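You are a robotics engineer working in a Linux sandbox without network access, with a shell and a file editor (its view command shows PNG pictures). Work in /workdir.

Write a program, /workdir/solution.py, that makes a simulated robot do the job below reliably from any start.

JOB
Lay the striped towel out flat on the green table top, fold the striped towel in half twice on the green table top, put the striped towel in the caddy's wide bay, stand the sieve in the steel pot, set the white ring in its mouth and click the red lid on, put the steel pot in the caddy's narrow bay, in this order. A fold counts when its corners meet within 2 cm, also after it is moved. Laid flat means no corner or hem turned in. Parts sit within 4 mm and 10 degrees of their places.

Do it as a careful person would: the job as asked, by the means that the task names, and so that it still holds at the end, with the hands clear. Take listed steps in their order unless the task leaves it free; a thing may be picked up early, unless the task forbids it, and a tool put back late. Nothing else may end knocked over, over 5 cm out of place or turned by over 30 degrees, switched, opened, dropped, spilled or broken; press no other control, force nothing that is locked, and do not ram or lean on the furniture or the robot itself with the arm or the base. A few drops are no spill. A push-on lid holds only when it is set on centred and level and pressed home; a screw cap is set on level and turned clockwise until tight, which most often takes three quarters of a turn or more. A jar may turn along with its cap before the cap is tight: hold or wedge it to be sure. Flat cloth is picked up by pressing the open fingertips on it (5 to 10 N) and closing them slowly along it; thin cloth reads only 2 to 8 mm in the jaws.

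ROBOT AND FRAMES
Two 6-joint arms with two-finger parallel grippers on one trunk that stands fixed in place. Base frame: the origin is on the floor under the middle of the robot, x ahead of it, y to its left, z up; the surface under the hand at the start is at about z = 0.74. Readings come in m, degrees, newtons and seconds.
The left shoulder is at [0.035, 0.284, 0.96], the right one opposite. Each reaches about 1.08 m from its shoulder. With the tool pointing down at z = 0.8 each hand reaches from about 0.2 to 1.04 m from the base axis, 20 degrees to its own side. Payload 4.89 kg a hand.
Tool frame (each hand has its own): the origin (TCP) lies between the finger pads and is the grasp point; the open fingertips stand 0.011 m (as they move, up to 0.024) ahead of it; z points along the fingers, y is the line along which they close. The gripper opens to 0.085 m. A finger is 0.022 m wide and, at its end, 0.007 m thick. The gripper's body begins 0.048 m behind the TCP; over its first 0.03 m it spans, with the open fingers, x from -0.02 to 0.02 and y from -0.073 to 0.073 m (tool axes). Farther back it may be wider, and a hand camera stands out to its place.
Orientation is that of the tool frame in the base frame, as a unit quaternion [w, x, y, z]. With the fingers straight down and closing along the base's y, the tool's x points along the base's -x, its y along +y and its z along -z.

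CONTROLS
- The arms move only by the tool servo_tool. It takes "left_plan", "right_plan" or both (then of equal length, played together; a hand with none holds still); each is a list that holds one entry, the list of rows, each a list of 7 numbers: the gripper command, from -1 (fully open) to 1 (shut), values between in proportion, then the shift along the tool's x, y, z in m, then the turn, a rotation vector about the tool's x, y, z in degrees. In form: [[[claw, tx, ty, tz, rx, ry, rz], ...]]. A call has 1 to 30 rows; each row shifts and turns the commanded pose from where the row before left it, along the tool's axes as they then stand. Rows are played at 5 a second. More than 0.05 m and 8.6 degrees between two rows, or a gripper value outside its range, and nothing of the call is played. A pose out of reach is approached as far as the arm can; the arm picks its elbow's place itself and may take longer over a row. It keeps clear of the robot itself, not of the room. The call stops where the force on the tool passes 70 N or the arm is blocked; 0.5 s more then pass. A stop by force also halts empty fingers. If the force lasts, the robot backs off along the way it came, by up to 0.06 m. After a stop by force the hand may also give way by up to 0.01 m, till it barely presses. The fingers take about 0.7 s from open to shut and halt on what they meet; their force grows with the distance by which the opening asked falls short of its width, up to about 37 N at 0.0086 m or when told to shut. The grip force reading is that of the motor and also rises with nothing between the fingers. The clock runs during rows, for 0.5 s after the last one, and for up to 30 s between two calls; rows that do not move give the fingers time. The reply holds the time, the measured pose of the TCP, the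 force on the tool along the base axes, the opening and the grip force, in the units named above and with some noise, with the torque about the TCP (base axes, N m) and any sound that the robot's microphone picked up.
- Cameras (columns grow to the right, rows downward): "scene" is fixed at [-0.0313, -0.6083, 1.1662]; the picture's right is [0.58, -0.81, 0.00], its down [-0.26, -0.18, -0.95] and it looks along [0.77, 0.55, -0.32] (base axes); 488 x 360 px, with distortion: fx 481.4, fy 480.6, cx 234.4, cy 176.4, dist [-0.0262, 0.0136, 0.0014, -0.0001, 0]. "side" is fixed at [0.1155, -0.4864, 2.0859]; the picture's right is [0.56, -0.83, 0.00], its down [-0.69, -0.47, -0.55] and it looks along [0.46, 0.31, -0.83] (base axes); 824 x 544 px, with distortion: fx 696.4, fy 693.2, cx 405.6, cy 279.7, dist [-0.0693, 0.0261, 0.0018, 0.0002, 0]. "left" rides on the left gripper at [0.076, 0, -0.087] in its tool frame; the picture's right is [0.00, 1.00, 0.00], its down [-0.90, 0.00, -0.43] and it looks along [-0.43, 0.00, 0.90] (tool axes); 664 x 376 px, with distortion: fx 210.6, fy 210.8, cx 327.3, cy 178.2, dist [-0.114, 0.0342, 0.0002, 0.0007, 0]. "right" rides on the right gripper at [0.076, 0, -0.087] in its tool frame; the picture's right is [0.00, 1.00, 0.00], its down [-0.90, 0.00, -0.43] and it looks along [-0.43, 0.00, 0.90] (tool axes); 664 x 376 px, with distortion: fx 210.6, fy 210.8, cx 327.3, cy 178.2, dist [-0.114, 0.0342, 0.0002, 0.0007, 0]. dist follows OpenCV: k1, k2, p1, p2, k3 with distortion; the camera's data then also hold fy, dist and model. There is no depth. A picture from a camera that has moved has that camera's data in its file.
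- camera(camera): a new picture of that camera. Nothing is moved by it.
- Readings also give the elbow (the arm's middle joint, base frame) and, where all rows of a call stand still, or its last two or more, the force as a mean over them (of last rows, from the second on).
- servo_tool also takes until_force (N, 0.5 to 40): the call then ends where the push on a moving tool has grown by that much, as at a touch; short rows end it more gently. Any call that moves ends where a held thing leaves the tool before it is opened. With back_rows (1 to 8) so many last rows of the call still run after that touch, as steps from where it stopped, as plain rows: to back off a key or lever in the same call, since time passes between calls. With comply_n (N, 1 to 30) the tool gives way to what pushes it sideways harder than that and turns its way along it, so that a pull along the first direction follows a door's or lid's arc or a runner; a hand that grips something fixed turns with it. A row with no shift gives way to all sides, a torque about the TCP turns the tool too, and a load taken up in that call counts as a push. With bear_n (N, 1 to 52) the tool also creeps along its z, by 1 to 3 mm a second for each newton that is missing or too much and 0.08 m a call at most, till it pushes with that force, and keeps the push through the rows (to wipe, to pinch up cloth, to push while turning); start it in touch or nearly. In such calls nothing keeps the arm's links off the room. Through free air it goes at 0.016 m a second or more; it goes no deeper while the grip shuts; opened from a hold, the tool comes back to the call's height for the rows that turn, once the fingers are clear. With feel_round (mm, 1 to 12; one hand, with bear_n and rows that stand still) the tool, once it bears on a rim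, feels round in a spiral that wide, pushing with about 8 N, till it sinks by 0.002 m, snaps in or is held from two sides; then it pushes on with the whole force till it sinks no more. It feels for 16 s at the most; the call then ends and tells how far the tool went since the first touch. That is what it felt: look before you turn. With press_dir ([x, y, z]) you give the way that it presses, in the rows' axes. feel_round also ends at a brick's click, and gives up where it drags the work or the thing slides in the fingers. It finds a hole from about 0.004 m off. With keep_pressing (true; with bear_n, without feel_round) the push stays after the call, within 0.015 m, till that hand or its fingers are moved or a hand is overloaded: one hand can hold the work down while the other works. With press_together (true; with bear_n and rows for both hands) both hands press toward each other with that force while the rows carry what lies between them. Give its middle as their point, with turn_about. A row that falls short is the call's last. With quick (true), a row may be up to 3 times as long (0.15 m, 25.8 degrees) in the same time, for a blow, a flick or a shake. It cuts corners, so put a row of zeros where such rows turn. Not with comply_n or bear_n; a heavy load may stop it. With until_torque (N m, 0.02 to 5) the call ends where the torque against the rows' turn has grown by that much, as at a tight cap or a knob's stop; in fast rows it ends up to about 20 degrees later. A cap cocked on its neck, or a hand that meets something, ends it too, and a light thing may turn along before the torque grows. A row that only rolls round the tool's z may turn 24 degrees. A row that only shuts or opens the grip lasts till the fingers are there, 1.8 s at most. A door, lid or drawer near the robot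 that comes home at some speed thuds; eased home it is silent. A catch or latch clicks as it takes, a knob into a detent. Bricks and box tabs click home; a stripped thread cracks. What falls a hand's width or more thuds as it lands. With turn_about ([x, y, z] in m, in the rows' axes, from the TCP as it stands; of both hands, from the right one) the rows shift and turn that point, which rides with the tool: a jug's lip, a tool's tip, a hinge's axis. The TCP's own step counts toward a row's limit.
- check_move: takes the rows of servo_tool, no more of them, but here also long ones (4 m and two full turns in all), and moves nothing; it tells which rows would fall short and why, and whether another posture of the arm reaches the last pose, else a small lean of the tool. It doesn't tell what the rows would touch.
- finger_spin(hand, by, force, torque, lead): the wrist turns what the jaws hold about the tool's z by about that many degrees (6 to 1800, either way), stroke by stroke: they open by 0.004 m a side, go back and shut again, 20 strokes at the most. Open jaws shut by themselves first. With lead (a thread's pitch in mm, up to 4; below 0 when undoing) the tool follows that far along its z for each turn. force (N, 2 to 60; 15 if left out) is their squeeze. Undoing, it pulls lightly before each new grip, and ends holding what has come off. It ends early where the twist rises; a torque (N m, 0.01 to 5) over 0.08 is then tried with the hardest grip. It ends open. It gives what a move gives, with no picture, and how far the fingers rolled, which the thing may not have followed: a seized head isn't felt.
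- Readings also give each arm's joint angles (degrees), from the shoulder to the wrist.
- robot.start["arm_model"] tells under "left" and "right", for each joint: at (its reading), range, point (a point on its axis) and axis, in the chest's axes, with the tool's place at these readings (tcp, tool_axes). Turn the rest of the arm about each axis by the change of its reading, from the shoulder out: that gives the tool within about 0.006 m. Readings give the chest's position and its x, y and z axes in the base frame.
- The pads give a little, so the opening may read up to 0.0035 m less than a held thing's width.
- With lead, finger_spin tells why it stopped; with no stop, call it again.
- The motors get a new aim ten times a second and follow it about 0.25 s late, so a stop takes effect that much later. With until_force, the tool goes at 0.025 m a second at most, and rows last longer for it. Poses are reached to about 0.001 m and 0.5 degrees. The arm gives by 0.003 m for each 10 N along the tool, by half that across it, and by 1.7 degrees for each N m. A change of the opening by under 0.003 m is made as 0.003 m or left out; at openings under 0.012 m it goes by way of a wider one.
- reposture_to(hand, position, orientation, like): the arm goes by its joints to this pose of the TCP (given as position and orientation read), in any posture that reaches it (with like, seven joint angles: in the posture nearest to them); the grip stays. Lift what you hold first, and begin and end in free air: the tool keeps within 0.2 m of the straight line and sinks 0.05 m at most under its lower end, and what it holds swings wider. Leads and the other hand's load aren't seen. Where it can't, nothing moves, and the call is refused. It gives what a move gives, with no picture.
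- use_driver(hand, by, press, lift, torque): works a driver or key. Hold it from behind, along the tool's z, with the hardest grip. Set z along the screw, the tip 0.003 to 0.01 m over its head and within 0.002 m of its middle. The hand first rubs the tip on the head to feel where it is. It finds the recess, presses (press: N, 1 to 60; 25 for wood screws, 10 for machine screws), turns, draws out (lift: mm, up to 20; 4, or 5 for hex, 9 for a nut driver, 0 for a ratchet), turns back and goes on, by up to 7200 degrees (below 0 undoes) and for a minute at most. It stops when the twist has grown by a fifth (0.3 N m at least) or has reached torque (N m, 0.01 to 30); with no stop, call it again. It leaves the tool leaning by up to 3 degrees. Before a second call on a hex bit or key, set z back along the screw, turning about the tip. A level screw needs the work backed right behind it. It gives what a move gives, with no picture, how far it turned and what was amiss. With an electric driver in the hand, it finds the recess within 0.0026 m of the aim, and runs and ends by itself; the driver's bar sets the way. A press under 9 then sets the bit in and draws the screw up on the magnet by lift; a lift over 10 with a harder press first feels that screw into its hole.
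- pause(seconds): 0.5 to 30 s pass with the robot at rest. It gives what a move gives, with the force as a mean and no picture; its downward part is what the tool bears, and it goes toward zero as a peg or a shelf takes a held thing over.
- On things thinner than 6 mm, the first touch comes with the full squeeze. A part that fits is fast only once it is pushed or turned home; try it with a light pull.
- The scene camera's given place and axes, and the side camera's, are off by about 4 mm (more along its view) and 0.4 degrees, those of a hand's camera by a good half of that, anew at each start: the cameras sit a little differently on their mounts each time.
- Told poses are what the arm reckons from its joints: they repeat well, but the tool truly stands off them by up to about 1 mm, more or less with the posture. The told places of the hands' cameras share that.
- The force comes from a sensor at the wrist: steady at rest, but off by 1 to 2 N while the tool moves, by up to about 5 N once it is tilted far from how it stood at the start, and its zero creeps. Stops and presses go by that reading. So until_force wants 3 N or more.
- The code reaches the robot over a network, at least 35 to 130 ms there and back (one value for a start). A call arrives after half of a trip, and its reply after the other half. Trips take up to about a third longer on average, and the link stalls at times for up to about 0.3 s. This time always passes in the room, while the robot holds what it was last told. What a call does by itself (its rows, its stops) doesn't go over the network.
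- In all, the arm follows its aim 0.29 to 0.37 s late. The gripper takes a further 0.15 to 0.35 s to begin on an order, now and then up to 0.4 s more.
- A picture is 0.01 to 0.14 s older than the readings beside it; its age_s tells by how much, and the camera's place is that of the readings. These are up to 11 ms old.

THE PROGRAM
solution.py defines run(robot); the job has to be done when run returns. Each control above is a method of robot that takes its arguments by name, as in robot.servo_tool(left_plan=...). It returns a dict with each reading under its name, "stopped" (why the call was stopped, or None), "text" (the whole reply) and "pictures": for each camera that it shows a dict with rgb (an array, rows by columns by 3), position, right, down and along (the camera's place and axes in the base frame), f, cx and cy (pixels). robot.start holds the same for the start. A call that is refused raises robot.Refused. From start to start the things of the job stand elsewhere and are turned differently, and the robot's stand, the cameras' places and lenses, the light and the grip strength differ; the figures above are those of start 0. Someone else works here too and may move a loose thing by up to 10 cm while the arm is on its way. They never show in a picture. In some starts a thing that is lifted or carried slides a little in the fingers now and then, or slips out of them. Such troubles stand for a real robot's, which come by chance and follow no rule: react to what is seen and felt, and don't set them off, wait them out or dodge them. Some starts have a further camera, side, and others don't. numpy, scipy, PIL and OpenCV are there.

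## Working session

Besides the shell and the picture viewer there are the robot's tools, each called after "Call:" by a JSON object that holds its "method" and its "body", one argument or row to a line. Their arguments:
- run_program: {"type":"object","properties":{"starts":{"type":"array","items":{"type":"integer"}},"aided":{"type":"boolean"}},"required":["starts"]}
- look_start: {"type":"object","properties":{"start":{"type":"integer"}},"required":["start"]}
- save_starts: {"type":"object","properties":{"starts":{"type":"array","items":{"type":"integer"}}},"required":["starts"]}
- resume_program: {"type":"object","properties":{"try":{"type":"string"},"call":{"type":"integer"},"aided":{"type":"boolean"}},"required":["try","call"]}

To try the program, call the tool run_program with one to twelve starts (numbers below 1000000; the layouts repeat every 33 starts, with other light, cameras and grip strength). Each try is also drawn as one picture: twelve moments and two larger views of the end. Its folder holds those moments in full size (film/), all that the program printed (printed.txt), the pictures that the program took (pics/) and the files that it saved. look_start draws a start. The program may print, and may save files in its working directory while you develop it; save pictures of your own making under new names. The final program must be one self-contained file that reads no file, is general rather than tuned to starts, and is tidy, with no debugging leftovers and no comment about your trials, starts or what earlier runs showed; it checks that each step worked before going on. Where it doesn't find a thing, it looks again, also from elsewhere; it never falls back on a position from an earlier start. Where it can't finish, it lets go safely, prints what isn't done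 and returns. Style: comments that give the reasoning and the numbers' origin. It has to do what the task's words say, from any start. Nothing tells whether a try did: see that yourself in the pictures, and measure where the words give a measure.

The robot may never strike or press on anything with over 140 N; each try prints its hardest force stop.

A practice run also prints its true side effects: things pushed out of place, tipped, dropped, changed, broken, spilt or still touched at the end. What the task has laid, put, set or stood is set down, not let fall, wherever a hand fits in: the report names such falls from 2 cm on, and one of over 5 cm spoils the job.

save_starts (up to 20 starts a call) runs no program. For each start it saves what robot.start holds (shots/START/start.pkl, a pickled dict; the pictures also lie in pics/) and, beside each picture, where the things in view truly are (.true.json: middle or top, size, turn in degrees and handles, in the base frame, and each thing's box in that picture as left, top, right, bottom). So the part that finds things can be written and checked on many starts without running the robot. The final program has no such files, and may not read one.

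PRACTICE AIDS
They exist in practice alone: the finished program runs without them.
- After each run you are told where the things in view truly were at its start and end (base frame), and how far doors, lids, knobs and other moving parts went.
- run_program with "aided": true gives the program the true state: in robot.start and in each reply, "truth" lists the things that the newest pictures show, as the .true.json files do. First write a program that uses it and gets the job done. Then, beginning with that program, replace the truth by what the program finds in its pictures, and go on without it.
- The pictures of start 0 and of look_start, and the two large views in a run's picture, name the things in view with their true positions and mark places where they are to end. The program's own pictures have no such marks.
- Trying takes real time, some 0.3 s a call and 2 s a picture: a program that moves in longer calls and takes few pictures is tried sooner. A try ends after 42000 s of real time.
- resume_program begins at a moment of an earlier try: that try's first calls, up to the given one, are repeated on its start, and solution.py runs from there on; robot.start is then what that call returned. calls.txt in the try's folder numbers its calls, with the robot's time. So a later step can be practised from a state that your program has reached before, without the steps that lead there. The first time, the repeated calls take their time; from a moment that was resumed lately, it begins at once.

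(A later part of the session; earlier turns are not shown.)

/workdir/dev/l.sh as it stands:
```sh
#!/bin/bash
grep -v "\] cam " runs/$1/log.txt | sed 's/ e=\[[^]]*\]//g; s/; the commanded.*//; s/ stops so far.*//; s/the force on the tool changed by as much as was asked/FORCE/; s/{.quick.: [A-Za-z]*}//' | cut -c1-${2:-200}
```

View /workdir/runs/033_start327/film.png

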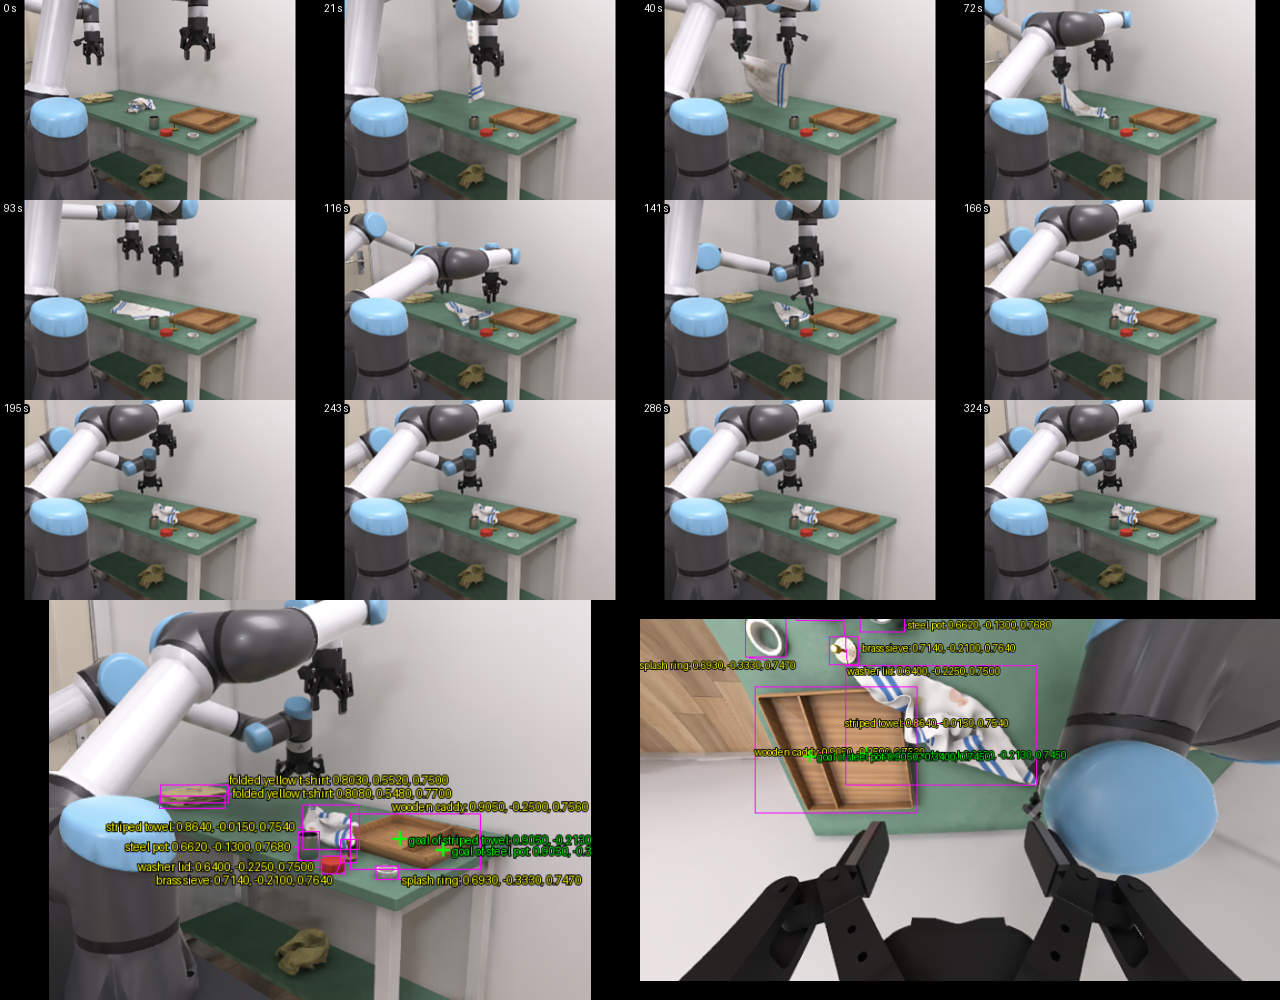

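```bash
cd /workdir; wc -l src/*.py; bash dev/l.sh 033_start327 | head -120
```

```text
  154 src/a_geom.py
  107 src/b_move.py
  355 src/c_see.py
  730 src/d_towel.py
  134 src/e_parts_see.py
  273 src/f_parts.py
   24 src/y_main.py
   78 src/z_debug.py
 1855 total
{'limit': 800}
[1] t=2.1 +2.1 5 rows  | l [0.8184, 0.1957, 1.0496] F=[0.3, -0.2, -0.5] w=0.0852 | r [0.62, -0.2501, 1.02] F=[-0.3, 0.1, 0.2] w=0.0852
   TRUE [[0.76, 0.108, 0.755], [0.804, 0.189, 0.741], [0.954, 0.271, 0.741], [0.906, 0.094, 0.741]] open 0.21 top 0.805 d01,23,03,12,02,13 [93, 183, 147, 171, 254, 139]
[3] t=3.6 +1.5 2 rows  | l [0.7796, 0.1768, 1.0] F=[0.5, -0.6, -0.1] w=0.0852 | r [0.62, -0.2502, 1.0201] F=[-0.3, 0.3, 0.4] w=0.0852
   TRUE [[0.76, 0.108, 0.755], [0.804, 0.189, 0.741], [0.954, 0.271, 0.741], [0.906, 0.094, 0.741]] open 0.21 top 0.805 d01,23,03,12,02,13 [93, 183, 147, 171, 254, 139]
survey 0.605 -0.126 0.472 [0.775, 0.139]
shape? 1 [0.0846, 0.1856, 0.242, 0.3202] 0.1072 -0.008
hang [0.7657, 0.106] 0.4235
[5] t=6.0 +2.4 7 rows  | l [0.7714, 0.128, 0.8311] F=[0.3, -0.3, -0.1] w=0.044
[6] t=7.3 +1.3 3 rows  | l [0.7711, 0.1274, 0.7672] F=[-0.6, -0.2, -0.1] w=0.044
[7] t=14.7 +7.4 10 rows {'bear_n': 7} | l [0.751, 0.1332, 0.7643] F=[2.2, -0.5, 6.5] w=0.0036
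[8] t=21.4 +6.7 30 rows  | l [0.7434, -0.0157, 1.2617] F=[0.5, -0.8, -0.5] w=0.0024
[9] t=25.1 +3.7 15 rows  | l [0.7428, 0.4044, 0.9014] F=[-0.5, -0.5, -0.1] w=0.0024
[10] t=26.9 +1.8 5 rows  | r [0.7715, 0.0615, 0.9995] F=[-0.2, 0.2, 0.4] w=0.0852
   TRUE [[0.743, 0.425, 0.898], [0.774, 0.382, 0.765], [0.744, 0.108, 0.741], [0.791, 0.116, 0.741]] open 0.34 top 0.91 d01,23,03,12,02,13 [143, 48, 350, 277, 354, 268]
trail [([0.788, 0.114], 1.0), ([0.643, 0.079], 0.94), ([0.644, 0.078], 0.0)] on_hem 1 (np.float64(147.0), -4)
[12] t=29.8 +2.9 10 rows  | r [0.765, 0.1294, 0.833] F=[0.3, 0.0, -0.3] w=0.044
[13] t=31.0 +1.2 3 rows  | r [0.7685, 0.127, 0.7676] F=[0.1, -0.1, 0.6] w=0.044
[14] t=34.3 +3.3 10 rows {'bear_n': 7} | r [0.7571, 0.1101, 0.7663] F=[0.9, 2.1, 6.9] w=0.002
[15] t=36.8 +2.5 9 rows  | l [0.7031, 0.287, 1.0617] F=[0.7, -0.3, -0.8] w=0.0024 | r [0.7043, -0.0102, 1.0611] F=[-0.1, 1.0, 0.2] w=0.002
[16] t=39.5 +2.7 2 rows {'until_force': 3} | l [0.703, 0.3291, 1.0615] F=[0.1, -2.5, -0.5] w=0.0024 | r [0.7045, -0.0527, 1.0613] F=[0.1, 2.3, 0.2] w=0.0024 !! stopped in row 2 (left hand): FORCE
span 0.3748 2.4
[17] t=44.4 +4.9 21 rows  | l [0.8699, 0.3259, 0.776] F=[-0.2, -1.0, -0.3] w=0.0024 | r [0.8706, -0.0502, 0.7776] F=[-0.2, 0.7, 3.4] w=0.002
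[18] t=47.3 +2.9 8 rows  | l [0.9096, 0.326, 0.8254] F=[0.1, -0.5, -0.4] w=0.0224 | r [0.9097, -0.0493, 0.8258] F=[0.0, 0.1, -0.2] w=0.022
[19] t=50.2 +2.9 11 rows  | l [0.7742, 0.1385, 1.0504] F=[0.2, -0.4, -0.9] w=0.0852 | r [0.6186, -0.2497, 1.0209] F=[-0.2, 0.9, 0.3] w=0.0852
   TRUE [[0.919, 0.338, 0.746], [0.757, 0.308, 0.741], [0.642, -0.011, 0.752], [0.877, -0.039, 0.741]] open 0.73 top 0.777 d01,23,03,12,02,13 [165, 237, 379, 339, 446, 367]
[21] t=51.5 +1.3 2 rows  | l [0.7864, 0.14, 1.0797] F=[0.2, -0.7, -0.6] w=0.0852 | r [0.6188, -0.2492, 1.0209] F=[-0.6, 0.3, 0.3] w=0.0852
   TRUE [[0.919, 0.338, 0.746], [0.757, 0.308, 0.741], [0.642, -0.011, 0.752], [0.877, -0.039, 0.741]] open 0.73 top 0.777 d01,23,03,12,02,13 [165, 237, 379, 339, 446, 367]
shape? 1 [0.2343, 0.2621, 0.3294, 0.4082] 0.0225 0.0018
   cand [0.6416, -0.0154] 1.0 0.3216 1.0 0.0 1.0
   cand [0.9238, 0.3401] 0.51 0.2523 1.0 0.0 0.1304
hang [0.6416, -0.0154] 1.0
[23] t=54.3 +2.8 9 rows  | l [0.6573, -0.0017, 0.8319] F=[0.4, 0.5, -0.9] w=0.044
[24] t=55.6 +1.3 3 rows  | l [0.6571, -0.0012, 0.767] F=[0.1, -0.3, 0.3] w=0.044
[25] t=58.7 +3.1 10 rows {'bear_n': 7} | l [0.6443, 0.0156, 0.7655] F=[1.0, -1.5, 6.4] w=0.0028
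[26] t=65.5 +6.8 30 rows  | l [0.7293, -0.0114, 1.2083] F=[1.2, -1.1, -1.2] w=0.0028
[27] t=70.2 +4.7 20 rows  | l [0.7452, 0.4038, 0.9011] F=[0.4, -0.5, -0.1] w=0.0028
[28] t=72.0 +1.8 5 rows  | r [0.7713, 0.0615, 0.9997] F=[-0.3, 0.4, -0.2] w=0.0852
   TRUE [[0.756, -0.003, 0.743], [0.733, 0.183, 0.741], [0.745, 0.41, 0.893], [0.726, 0.28, 0.758]] open 0.32 top 0.893 d01,23,03,12,02,13 [187, 188, 285, 273, 440, 99]
trail [([0.756, 0.0], 0.85), ([0.754, 0.0], 0.0)] on_hem 0 (np.float64(88.02336739193015), 0)
[30] t=74.2 +2.2 6 rows  | r [0.7567, 0.0213, 0.8319] F=[0.3, 0.5, 1.0] w=0.0444
[31] t=75.4 +1.2 3 rows  | r [0.7569, 0.0216, 0.7666] F=[-0.2, 0.0, 0.4] w=0.0444
[32] t=78.3 +2.9 10 rows {'bear_n': 7} | r [0.7358, 0.0228, 0.766] F=[1.4, 0.4, 6.9] w=0.0028
[33] t=80.6 +2.3 8 rows  | l [0.7059, 0.3258, 1.0618] F=[0.1, -0.3, -0.5] w=0.0028 | r [0.7034, -0.0482, 1.0621] F=[0.0, 0.9, -0.2] w=0.0028
[34] t=82.8 +2.2 1 rows {'until_force': 3} | l [0.7061, 0.3639, 1.0621] F=[-0.1, -0.4, -0.8] w=0.0028 | r [0.7035, -0.0854, 1.0625] F=[-0.1, 1.2, -0.2] w=0.0028
span 0.4496 0.8
[35] t=87.7 +4.9 21 rows  | l [0.8705, 0.3632, 0.7739] F=[-0.6, -0.1, -0.2] w=0.0028 | r [0.8687, -0.0861, 0.7754] F=[0.2, 0.6, 0.3] w=0.0028
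[36] t=90.5 +2.8 8 rows  | l [0.9102, 0.3633, 0.8238] F=[0.3, 0.1, -0.5] w=0.0216 | r [0.9082, -0.0864, 0.8245] F=[0.0, 0.3, 0.0] w=0.022
[37] t=92.7 +2.2 7 rows  | l [0.7745, 0.1383, 1.0487] F=[-0.2, 0.2, -0.7] w=0.0852 | r [0.6169, -0.2493, 1.0195] F=[0.3, 1.2, 0.2] w=0.0852
   TRUE [[0.888, -0.104, 0.758], [0.687, 0.032, 0.741], [0.876, 0.379, 0.76], [0.677, 0.236, 0.741]] open 0.59 top 0.76 d01,23,03,12,02,13 [243, 246, 401, 396, 483, 204]
shape? 1 [0.2154, 0.2154, 0.5083, 0.5083] 0.1337 0.0049
   cand [0.6887, 0.032] 0.94 0.4105 1.0 0.3553 0.4418
   cand [0.8917, -0.1106] 0.55 0.4137 1.0 0.3026 0.1304
hem False [([0.886, 0.392], 0.0), ([0.689, 0.032], 0.94)] [(61, 0), (61, 0)]
[39] t=94.9 +2.2 5 rows  | l [0.8878, 0.3649, 0.8308] F=[0.1, -0.5, -0.1] w=0.0404 | r [0.7079, 0.0415, 0.8314] F=[0.6, 1.2, 0.9] w=0.0404
[40] t=96.1 +1.2 3 rows  | l [0.8871, 0.3648, 0.7654] F=[0.4, 0.2, 0.1] w=0.0404 | r [0.7082, 0.0414, 0.7658] F=[0.2, 0.6, 0.3] w=0.0404
[41] t=99.2 +3.1 10 rows {'bear_n': 7} | l [0.9052, 0.3552, 0.7655] F=[-1.1, 0.6, 6.5] w=0.0024 | r [0.726, 0.0319, 0.7658] F=[-1.0, 1.5, 6.7] w=0.0024
[42] t=102.1 +2.9 10 rows  | l [0.7045, 0.3233, 1.0617] F=[0.8, 0.1, -0.5] w=0.0024 | r [0.7038, -0.0451, 1.0629] F=[-0.2, 1.0, -0.2] w=0.0024
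[43] t=103.4 +1.3 1 rows {'until_force': 3} | l [0.705, 0.331, 1.0613] F=[0.5, -2.2, -0.6] w=0.0024 | r [0.7038, -0.0528, 1.0633] F=[0.1, 2.3, -0.1] w=0.0024 !! stopped in row 1 (left hand): FORCE
span 0.3777 2.25
[44] t=108.3 +4.9 21 rows  | l [0.8712, 0.3288, 0.7769] F=[-0.7, -1.0, 0.6] w=0.0024 | r [0.8696, -0.0497, 0.7755] F=[-0.1, 1.3, 0.8] w=0.0024
[45] t=111.2 +2.9 8 rows  | l [0.9112, 0.3293, 0.8262] F=[0.5, 0.0, 0.0] w=0.0224 | r [0.9091, -0.0503, 0.8244] F=[-0.1, 0.2, 0.1] w=0.0224
[46] t=113.6 +2.4 7 rows  | l [0.7759, 0.1385, 1.05] F=[0.6, -0.7, -0.3] w=0.0848 | r [0.62, -0.2503, 1.0193] F=[-0.3, -0.1, 0.6] w=0.0852
   TRUE [[0.646, -0.072, 0.741], [0.894, -0.061, 0.759], [0.874, 0.341, 0.741], [0.76, 0.113, 0.747]] open 0.44 top 0.766 d01,23,03,12,02,13 [249, 255, 217, 403, 472, 220]
shape? 1 [0.2582, 0.2582, 0.4104, 0.4104] 0.1966 0.0283
   cand [0.9058, -0.0608] 0.62 0.402 1.0 0.2237 0.9228
hem False [([0.874, 0.34], 0.0), ([0.906, -0.061], 0.62)] [(-85, 0), (95, 0)]
[48] t=116.1 +2.5 7 rows  | l [0.8628, 0.3172, 0.834] F=[0.3, -0.5, -0.7] w=0.04 | r [0.8899, -0.0436, 0.8317] F=[0.0, 0.5, 0.5] w=0.0408
[49] t=117.4 +1.3 3 rows  | l [0.8631, 0.3167, 0.7685] F=[0.0, -0.5, 0.0] w=0.04 | r [0.8897, -0.0438, 0.7666] F=[0.3, 0.6, 0.8] w=0.0408
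[50] t=120.5 +3.1 10 rows {'bear_n': 7} | l [0.8442, 0.3154, 0.7652] F=[1.9, -0.1, 7.6] w=0.0024 | r [0.87, -0.0449, 0.7657] F=[1.4, 0.6, 6.3] w=0.002
[51] t=123.0 +2.5 9 rows  | l [0.7027, 0.3182, 1.0603] F=[0.7, -0.8, -0.4] w=0.0024 | r [0.7052, -0.0428, 1.0618] F=[0.1, 0.8, -0.6] w=0.002
[52] t=124.3 +1.3 1 rows {'until_force': 3} | l [0.7026, 0.3259, 1.0603] F=[0.5, -1.3, -0.2] w=0.0024 | r [0.7053, -0.0501, 1.0627] F=[-0.3, 1.8, 0.4] w=0.002 !! stopped in row 1 (left hand): FORCE
span 0.3726 1.55
[53] t=129.2 +4.9 21 rows  | l [0.8696, 0.324, 0.7764] F=[-0.2, -0.9, -0.5] w=0.0024 | r [0.8705, -0.0476, 0.7763] F=[0.1, 1.1, 0.5] w=0.002
[54] t=132.1 +2.9 8 rows  | l [0.909, 0.3244, 0.8251] F=[0.5, -0.3, -0.5] w=0.0216 | r [0.9101, -0.0478, 0.8258] F=[0.0, 0.6, -0.2] w=0.022
[55] t=134.4 +2.3 7 rows  | l [0.7741, 0.1387, 1.0506] F=[0.4, 0.0, -0.1] w=0.0852 | r [0.6196, -0.25, 1.0199] F=[0.0, 0.5, 0.0] w=0.0848
   TRUE [[0.638, -0.073, 0.747], [0.903, -0.056, 0.749], [0.894, 0.35, 0.743], [0.824, 0.122, 0.743]] open 0.48 top 0.767 d01,23,03,12,02,13 [266, 239, 270, 406, 494, 195]
shape? 1 [0.2229, 0.2229, 0.4987, 0.4987] 0.183 0.0053
   cand [0.9068, -0.0605] 1.0 0.4086 1.0 0.1711 0.9865
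hang [0.9068, -0.0605] 1.0
[57] t=136.6 +2.2 5 rows  | l [0.8768, -0.0371, 0.8326] F=[0.9, -0.8, -0.2] w=0.044
[58] t=137.9 +1.3 3 rows  | l [0.8849, -0.0439, 0.7685] F=[0.4, -0.6, -0.4] w=0.044
[59] t=141.0 +3.1 10 rows {'bear_n': 7} | l [0.8724, -0.0602, 0.7662] F=[1.7, 1.0, 6.6] w=0.0016
[60] t=143.5 +2.5 30 rows  | l [0.8357, -0.0482, 1.0268] F=[1.1, -1.0, -0.6] w=0.0 !! stopped in row 10 (left hand): the held thing left the tool
[61] t=146.5 +3.0 7 rows  | l [0.5997, 0.4202, 1.0206] F=[0.1, -0.4, -1.0] w=0.0852 | r [0.6192, -0.2497, 1.0199] F=[-0.1, 0.5, 0.5] w=0.0852
[62] t=149.1 +2.6 5 rows  | l [0.7758, 0.1401, 1.0501] F=[0.3, -0.9, -0.7] w=0.0852 | r [0.6195, -0.2498, 1.0203] F=[0.1, 0.6, 0.6] w=0.0852
   TRUE [[0.744, -0.203, 0.768], [0.882, -0.106, 0.741], [0.995, 0.191, 0.75], [0.852, 0.02, 0.765]] open 0.34 top 0.798 d01,23,03,12,02,13 [171, 223, 248, 318, 468, 132]
[64] t=151.9 +2.8 5 rows  | r [0.8347, -0.0392, 1.0773] F=[0.0, 0.5, 0.4] w=0.0852 | l [0.6005, 0.4209, 1.0204] F=[0.7, -0.4, -0.6] w=0.0852
   TRUE [[0.744, -0.203, 0.768], [0.882, -0.106, 0.741], [0.995, 0.191, 0.75], [0.852, 0.02, 0.765]] open 0.34 top 0.798 d01,23,03,12,02,13 [171, 223, 248, 318, 468, 132]
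shape? 1 [0.1411, 0.1411, 0.4709, 0.4709] 0.088 0.2305
hang [0.994, 0.19] 0.0
[66] t=155.4 +3.5 9 rows  | l [0.9293, 0.1602, 0.8383] F=[1.0, -1.6, 0.9] w=0.0444 left hand out of reach, approached as far as the arm can: row 8 (row 8: the arm would meet the other arm; short by 0.
[67] t=157.2 +1.8 10 rows  | l [0.9294, 0.1602, 0.8395] F=[1.0, -1.9, 0.4] w=0.0444 | r [0.8348, -0.0391, 1.0774] F=[-0.3, 0.5, 0.1] w=0.0852 left hand out of reach, approached as far as the arm can: 
   TRUE [[0.744, -0.203, 0.768], [0.882, -0.106, 0.741], [0.995, 0.191, 0.75], [0.852, 0.02, 0.765]] open 0.34 top 0.798 d01,23,03,12,02,13 [171, 223, 248, 318, 468, 132]
[69] t=158.9 +1.7 10 rows  | l [0.9293, 0.1603, 0.8405] F=[1.0, -1.6, 0.4] w=0.0852 | r [0.8348, -0.0391, 1.0774] F=[0.0, 0.5, 0.0] w=0.0852 left hand out of reach, approached as far as the arm can: r
   TRUE [[0.744, -0.203, 0.768], [0.882, -0.106, 0.741], [0.995, 0.191, 0.75], [0.852, 0.02, 0.765]] open 0.34 top 0.798 d01,23,03,12,02,13 [171, 223, 248, 318, 468, 132]
[71] t=160.0 +1.1 10 rows  | l [0.9293, 0.1603, 0.8405] F=[0.9, -1.7, 0.6] w=0.0852 | r [0.8348, -0.0391, 1.0774] F=[-0.1, 0.6, 0.3] w=0.0852 left hand out of reach, approached as far as the arm can: 
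   TRUE [[0.744, -0.203, 0.768], [0.882, -0.106, 0.741], [0.995, 0.191, 0.75], [0.852, 0.02, 0.765]] open 0.34 top 0.798 d01,23,03,12,02,13 [171, 223, 248, 318, 468, 132]
[73] t=161.1 +1.1 10 rows  | l [0.9293, 0.1603, 0.8405] F=[1.0, -1.8, 0.5] w=0.0852 | r [0.8348, -0.0391, 1.0774] F=[-0.1, 0.7, 0.2] w=0.0852 left hand out of reach, approached as far as the arm can: 
   TRUE [[0.744, -0.203, 0.768], [0.882, -0.106, 0.741], [0.995, 0.191, 0.75], [0.852, 0.02, 0.765]] open 0.34 top 0.798 d01,23,03,12,02,13 [171, 223, 248, 318, 468, 132]
shape? 1 [0.0779, 0.0779, 0.1395, 0.1395] 0.057 inf
hang [0.996, 0.184] 0.0
[75] t=162.4 +1.3 3 rows  | l [0.9293, 0.1602, 0.8405] F=[1.1, -1.8, 0.5] w=0.0852 left hand out of reach, approached as far as the arm can: row 1 (row 1: the arm would meet the other arm; short by 0.
[76] t=164.0 +1.6 10 rows  | l [0.9293, 0.1603, 0.8405] F=[0.9, -1.5, 0.7] w=0.044 | r [0.8348, -0.0391, 1.0774] F=[-0.2, 0.4, 0.3] w=0.0852 left hand out of reach, approached as far as the arm can: r
   TRUE [[0.744, -0.203, 0.768], [0.882, -0.106, 0.741], [0.995, 0.191, 0.75], [0.852, 0.02, 0.765]] open 0.34 top 0.798 d01,23,03,12,02,13 [171, 223, 248, 318, 468, 132]
[78] t=165.7 +1.7 10 rows  | l [0.9293, 0.1603, 0.8405] F=[1.0, -1.6, 0.6] w=0.0852 | r [0.8348, -0.0391, 1.0774] F=[0.0, 0.8, 0.2] w=0.0852 left hand out of reach, approached as far as the arm can: r
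   TRUE [[0.744, -0.203, 0.768], [0.882, -0.106, 0.741], [0.995, 0.191, 0.75], [0.852, 0.02, 0.765]] open 0.34 top 0.798 d01,23,03,12,02,13 [171, 223, 248, 318, 468, 132]
[80] t=166.8 +1.1 10 rows  | l [0.9293, 0.1603, 0.8405] F=[0.9, -1.6, 0.5] w=0.0852 | r [0.8348, -0.0391, 1.0774] F=[-0.3, 0.6, 0.2] w=0.0852 left hand out of reach, approached as far as the arm can: 
   TRUE [[0.744, -0.203, 0.768], [0.882, -0.106, 0.741], [0.995, 0.191, 0.75], [0.852, 0.02, 0.765]] open 0.34 top 0.798 d01,23,03,12,02,13 [171, 223, 248, 318, 468, 132]
[82] t=167.9 +1.1 10 rows  | l [0.9293, 0.1603, 0.8405] F=[1.2, -1.8, 0.5] w=0.0852 | r [0.8348, -0.0391, 1.0774] F=[-0.1, 0.4, 0.3] w=0.0852 left hand out of reach, approached as far as the arm can: 
   TRUE [[0.744, -0.203, 0.768], [0.882, -0.106, 0.741], [0.995, 0.191, 0.75], [0.852, 0.02, 0.765]] open 0.34 top 0.798 d01,23,03,12,02,13 [171, 223, 248, 318, 468, 132]
shape? 1 [0.0786, 0.0786, 0.1393, 0.1393] 0.0574 inf
hang [0.996, 0.184] 0.0
[84] t=169.2 +1.3 3 rows  | l [0.9293, 0.1603, 0.8404] F=[0.8, -1.6, 0.3] w=0.0852 left hand out of reach, approached as far as the arm can: row 1 (row 1: the arm would meet the other arm; short by 0.
[85] t=170.8 +1.6 10 rows  | l [0.9293, 0.1603, 0.8404] F=[1.0, -1.8, 0.3] w=0.0444 | r [0.8348, -0.0391, 1.0774] F=[-0.1, 0.5, 0.0] w=0.0852 left hand out of reach, approached as far as the arm can: 
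   TRUE [[0.744, -0.203, 0.768], [0.882, -0.106, 0.741], [0.995, 0.191, 0.75], [0.852, 0.02, 0.765]] open 0.34 top 0.798 d01,23,03,12,02,13 [171, 223, 248, 318, 468, 132]
[87] t=172.4 +1.6 10 rows  | l [0.9293, 0.1603, 0.8404] F=[1.0, -1.7, 0.6] w=0.0848 | r [0.8348, -0.0391, 1.0774] F=[0.0, 0.6, 0.3] w=0.0852 left hand out of reach, approached as far as the arm can: r
   TRUE [[0.744, -0.203, 0.768], [0.882, -0.106, 0.741], [0.995, 0.191, 0.75], [0.852, 0.02, 0.765]] open 0.34 top 0.798 d01,23,03,12,02,13 [171, 223, 248, 318, 468, 132]
[89] t=173.5 +1.1 10 rows  | l [0.9293, 0.1603, 0.8404] F=[1.0, -1.7, 0.3] w=0.0848 | r [0.8348, -0.0391, 1.0774] F=[-0.1, 0.8, 0.2] w=0.0852 left hand out of reach, approached as far as the arm can: 
   TRUE [[0.744, -0.203, 0.768], [0.882, -0.106, 0.741], [0.995, 0.191, 0.75], [0.852, 0.02, 0.765]] open 0.34 top 0.798 d01,23,03,12,02,13 [171, 223, 248, 318, 468, 132]
```

```bash
cd /workdir; cat src/a_geom.py src/b_move.py
```

```text
import cv2
import numpy as np
from scipy.spatial.transform import Rotation

# ----------------------------------------------------------------------------------------------
# Geometry. Lengths are in m, angles in degrees, all in the base frame.
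# ----------------------------------------------------------------------------------------------

HANDS = ("left", "right")
TABLE_Z = 0.74                     # given with the task; every contact with the top is made by force
UP = np.array([0.0, 0.0, 1.0])
DOWN = np.diag([-1.0, 1.0, -1.0])  # fingers down, closing along y, camera on the robot's side
OPEN = 0.085

# From the arm model: where each arm's first axis meets shoulder height, the sideways offset of the
# wrist, the two wrist links (the second with the hand), the upper arm and the forearm.
ARM_BASE = {"left": np.array([0.06, 0.42, 0.96]), "right": np.array([0.06, -0.42, 0.96])}
WRIST_OFFSET, WRIST_LINK, HAND_LENGTH = 0.127, 0.1, 0.242
UPPER_ARM, FOREARM = 0.425, 0.392
ARM_SPAN = 0.805                   # keeps the elbow some 20 degrees short of straight


class Trouble(Exception):
    """A step can't be finished; the text says what is amiss."""


def unit(v):
    v = np.asarray(v, float)
    return v / max(np.linalg.norm(v), 1e-9)


def dist(a, b):
    return float(np.linalg.norm(np.asarray(a, float) - np.asarray(b, float)))


def heading(deg):
    return np.array([np.cos(np.radians(deg)), np.sin(np.radians(deg))])


def bearing(v):
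    return float(np.degrees(np.arctan2(v[1], v[0])))


def across(v):
    """v turned a quarter turn anticlockwise."""
    return np.array([-v[1], v[0]])


def wrap(deg, period=360.0):
    return (deg + period / 2) % period - period / 2


def at(xy, z):
    return np.array([xy[0], xy[1], z], float)


def turn(axis, deg):
    return Rotation.from_rotvec(unit(axis) * np.radians(deg)).as_matrix()


def hand_axes(yaw=0.0, lean=0.0, toward=None):
    """Fingers down, turned by yaw, then leant so that they point to the bearing `toward`.

    Without `toward` the lean is about the closing line, which keeps both fingertips level.
    """
    h = heading(yaw if toward is None else toward)
    return turn([h[1], -h[0], 0], lean) @ turn(UP, yaw) @ DOWN


def tip_length(opening):
    """How far the fingertips stand ahead of the TCP: a 57 mm link, fitted to 0.011 and 0.024."""
    s = opening / 2 / 0.057 - 0.11
    return 0.024 - 0.057 * (1 - np.sqrt(1 - s * s))


def radial(hand, p):
    return bearing(np.asarray(p)[:2] - ARM_BASE[hand][:2])


def arm_heading(hand, p):
    """The bearing of upper arm and forearm; the wrist stands off their plane, toward the other arm."""
    swing = np.degrees(np.arcsin(min(1.0, WRIST_OFFSET / dist(p[:2], ARM_BASE[hand][:2]))))
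    return radial(hand, p) + (swing if hand == "left" else -swing)


def arm_plane(hand, p, axes):
    """For a pose of the TCP: the way from shoulder to wrist, and the wrist's link, as (ahead, up)."""
    wrist = np.asarray(p) - HAND_LENGTH * axes[:, 2]
    along = heading(arm_heading(hand, wrist))
    link = unit(np.cross(axes[:, 2], at(across(along), 0)))
    return [np.array([v[:2] @ along, v[2]]) for v in (wrist - ARM_BASE[hand] - WRIST_LINK * link, link)]


def reaches(hand, p, axes, spare=0.0):
    """Whether upper arm and forearm span the way to the wrist for this pose of the TCP."""
    return dist(arm_plane(hand, p, axes)[0], 0) < ARM_SPAN + spare


def wrist_pitch(hand, p, axes):
    """The angle of the wrist's first joint for this pose of the TCP; the joint ends at 273 degrees."""
    way, link = arm_plane(hand, p, axes)
    span = dist(way, 0)
    inner = np.arccos(min(1, (FOREARM ** 2 + span ** 2 - UPPER_ARM ** 2) / (2 * FOREARM * span)))
    return 90 - bearing(way) + np.degrees(inner) + bearing(link)


def within_reach(hand, p, axes, spare=0.0):
    """The axes, leant away from the shoulder by as little as it takes to get to p."""
    pivot = at(-across(heading(radial(hand, p))), 0)
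    for lean in range(90):
        if reaches(hand, p, turn(pivot, lean) @ axes, spare):
            return turn(pivot, lean) @ axes
    return axes


def carry_pose(hand, p, yaw=0.0):
    """The most upright pose at p."""
    return np.array(p, float), within_reach(hand, p, hand_axes(yaw))


def view_pose(hand, xy, height):
    """The most upright pose that points at xy on the table from as far off as `height` is."""
    pivot = at(-across(heading(radial(hand, xy))), 0)
    for lean in range(60):
        axes = turn(pivot, lean) @ DOWN
        p = at(xy, TABLE_Z) - (height - TABLE_Z) * axes[:, 2]
        if reaches(hand, p, axes):
            break
    return p, axes


def tilt_and_yaw(hand, p, axes):
    """An orientation as its tilt from straight down (a rotation vector) and its yaw. The last joint
    turns 175 degrees to each side of the arm's own heading, so the yaw is counted from there."""
    tilt = unit(np.cross(-UP, axes[:, 2])) * np.arccos(np.clip(-axes[2, 2], -1, 1))
    upright = Rotation.from_rotvec(-tilt).as_matrix() @ axes
    ahead = arm_heading(hand, p)
    return tilt, ahead + wrap(bearing(upright[:, 1]) - 90 - ahead)


def project(picture, points):
    """Pixels of points in a picture; NaN behind the camera or far outside its field."""
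    d = np.asarray(points, float) - picture["position"]
    depth = d @ picture["along"]
    depth = np.where(depth > 1e-3, depth, np.nan)
    x, y = d @ picture["right"] / depth, d @ picture["down"] / depth
    k1, k2, p1, p2, k3 = picture["dist"]
    r2 = x * x + y * y
    k = np.where(r2 < 4.5, 1 + r2 * (k1 + r2 * (k2 + r2 * k3)), np.nan)
    u = x * k + 2 * p1 * x * y + p2 * (r2 + 2 * x * x)
    v = y * k + p1 * (r2 + 2 * y * y) + 2 * p2 * x * y
    return np.stack([picture["cx"] + picture["f"] * u, picture["cy"] + picture["fy"] * v], -1)


# ----------------------------------------------------------------------------------------------
# Moving
# ----------------------------------------------------------------------------------------------

class To:
    """A waypoint. What is left out stays as it is; `rows` is the least time, in fifths of a second."""

    def __init__(self, p=None, axes=None, opening=None, rows=1):
        self.p, self.axes, self.opening, self.rows = p, axes, opening, rows


class Arms:
    """Turns waypoints in the base frame into servo_tool's rows and keeps the latest readings."""

    def __init__(self, robot):
        self.robot, self.reply = robot, robot.start
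        self.aim = {h: self.pose(h) for h in HANDS}
        self.opening = {h: min(OPEN, self.width(h)) for h in HANDS}
        self.opening = {h: 0.0 if self.reply[h + '_gripper_force'] > 20 else self.opening[h] for h in HANDS}  #DBG

    def pose(self, hand):
        w, x, y, z = self.reply[hand + "_orientation"]
        return np.array(self.reply[hand + "_position"]), Rotation.from_quat([x, y, z, w]).as_matrix()

    def width(self, hand):
        return self.reply[hand + "_gripper_width"]

    def force(self, hand):
        return np.array(self.reply.get(hand + "_mean force", self.reply[hand + "_ft_force"]))

    def heard(self):
        return " ".join(line for line in self.reply["text"].splitlines() if line.startswith("heard"))

    def picture(self, camera):
        reply = self.robot.camera(camera=camera)
        dbg_picture(camera, reply)  #DBG
        return reply["pictures"][camera]

    def pause(self, seconds=0.5):
        self.reply = self.robot.pause(seconds=seconds)
        dbg_call(self, 'pause', HANDS)  #DBG

    def rows(self, ways, quick):
        """The rows for {hand: [To, ...]}, with the hands' legs in step; the aims go along with them.

        Tilt and yaw are blended apart, which keeps the wrist off its stop, and wherever a pose on the
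        way would be out of reach the hand leans until it isn't.
        """
        # A little under servo_tool's limits of 0.05 m and 8.6 degrees a row; quick rows may be longer.
        step, swing = (0.09, 20.0) if quick else (0.045, 8.3)
        rows = {h: [] for h in ways}

        def play(goals):
            spins = {h: Rotation.from_matrix(self.aim[h][1].T @ g[1]).as_rotvec(degrees=True) for h, g in goals.items()}
            count = max(1, int(np.ceil(max(dist(s, 0) for s in spins.values()) / swing)))
            for hand, (p, axes, opening) in goals.items():
                shift, now = (p - self.aim[hand][0]) / count, self.aim[hand][1]
                for width in np.linspace(self.opening[hand], opening, count + 1)[1:]:
                    claw = np.clip(1 - 2 * width / OPEN, -1, 1)
                    rows[hand].append([float(v) for v in (claw, *(now.T @ shift), *(spins[hand] / count))])
                    now = now @ Rotation.from_rotvec(spins[hand] / count, degrees=True).as_matrix()
                self.aim[hand], self.opening[hand] = (p, axes), opening

        for i in range(max(map(len, ways.values()))):
            legs, count = {}, 1
            for hand, way in ways.items():
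                to = way[i] if i < len(way) else To()
                start = (*self.aim[hand], self.opening[hand])
                end = [old if new is None else np.asarray(new, float) for old, new in zip(start, (to.p, to.axes, to.opening))]
                legs[hand] = [np.hstack([p, *tilt_and_yaw(hand, p, axes), width]) for p, axes, width in (start, end)]
                change = legs[hand][1] - legs[hand][0]
                twist = np.hypot(np.degrees(dist(change[3:6], 0)), change[6])
                count = max(count, to.rows, int(np.ceil(max(dist(change[:3], 0) / step, 1.1 * twist / swing))))
            for part in np.linspace(0, 1, count + 1)[1:]:
                goals = {}
                for hand, (start, end) in legs.items():
                    x = start + part * (end - start)
                    axes = Rotation.from_rotvec(x[3:6]).as_matrix() @ hand_axes(x[6])
                    goals[hand] = x[:3], within_reach(hand, x[:3], axes, spare=0.006), x[7]
                play(goals)
        return rows

    def move(self, ways, **options):
        """Plays {hand: [To, ...]}. True if nothing cut the move short."""
        rows = self.rows(ways, options.get("quick"))
        whole = True
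        for first in range(0, len(next(iter(rows.values()))), 30):
            plans = {h + "_plan": [r[first:first + 30]] for h, r in rows.items()}
            self.reply = self.robot.servo_tool(**plans, **options)
            dbg_call(self, f'{len(next(iter(plans.values()))[0])} rows {options or ""}', ways)  #DBG
            if self.reply["stopped"] or "out of reach" in self.reply["text"]:
                whole = False
                break
        for hand in ways:
            # Rows go on from the robot's last aim, not from the reading, so the aim is only taken
            # from the reading where the two have parted by more than the arm's lag.
            p, axes = self.pose(hand)
            off = dist(p, self.aim[hand][0])
            twist = np.degrees(Rotation.from_matrix(axes.T @ self.aim[hand][1]).magnitude())
            if "bear_n" in options:
                self.aim[hand] = p + 0.0003 * options["bear_n"] * axes[:, 2], self.aim[hand][1]
            elif not whole or off > 0.008 or twist > 3:
                self.aim[hand] = p, axes
                whole = False
        return whole
```

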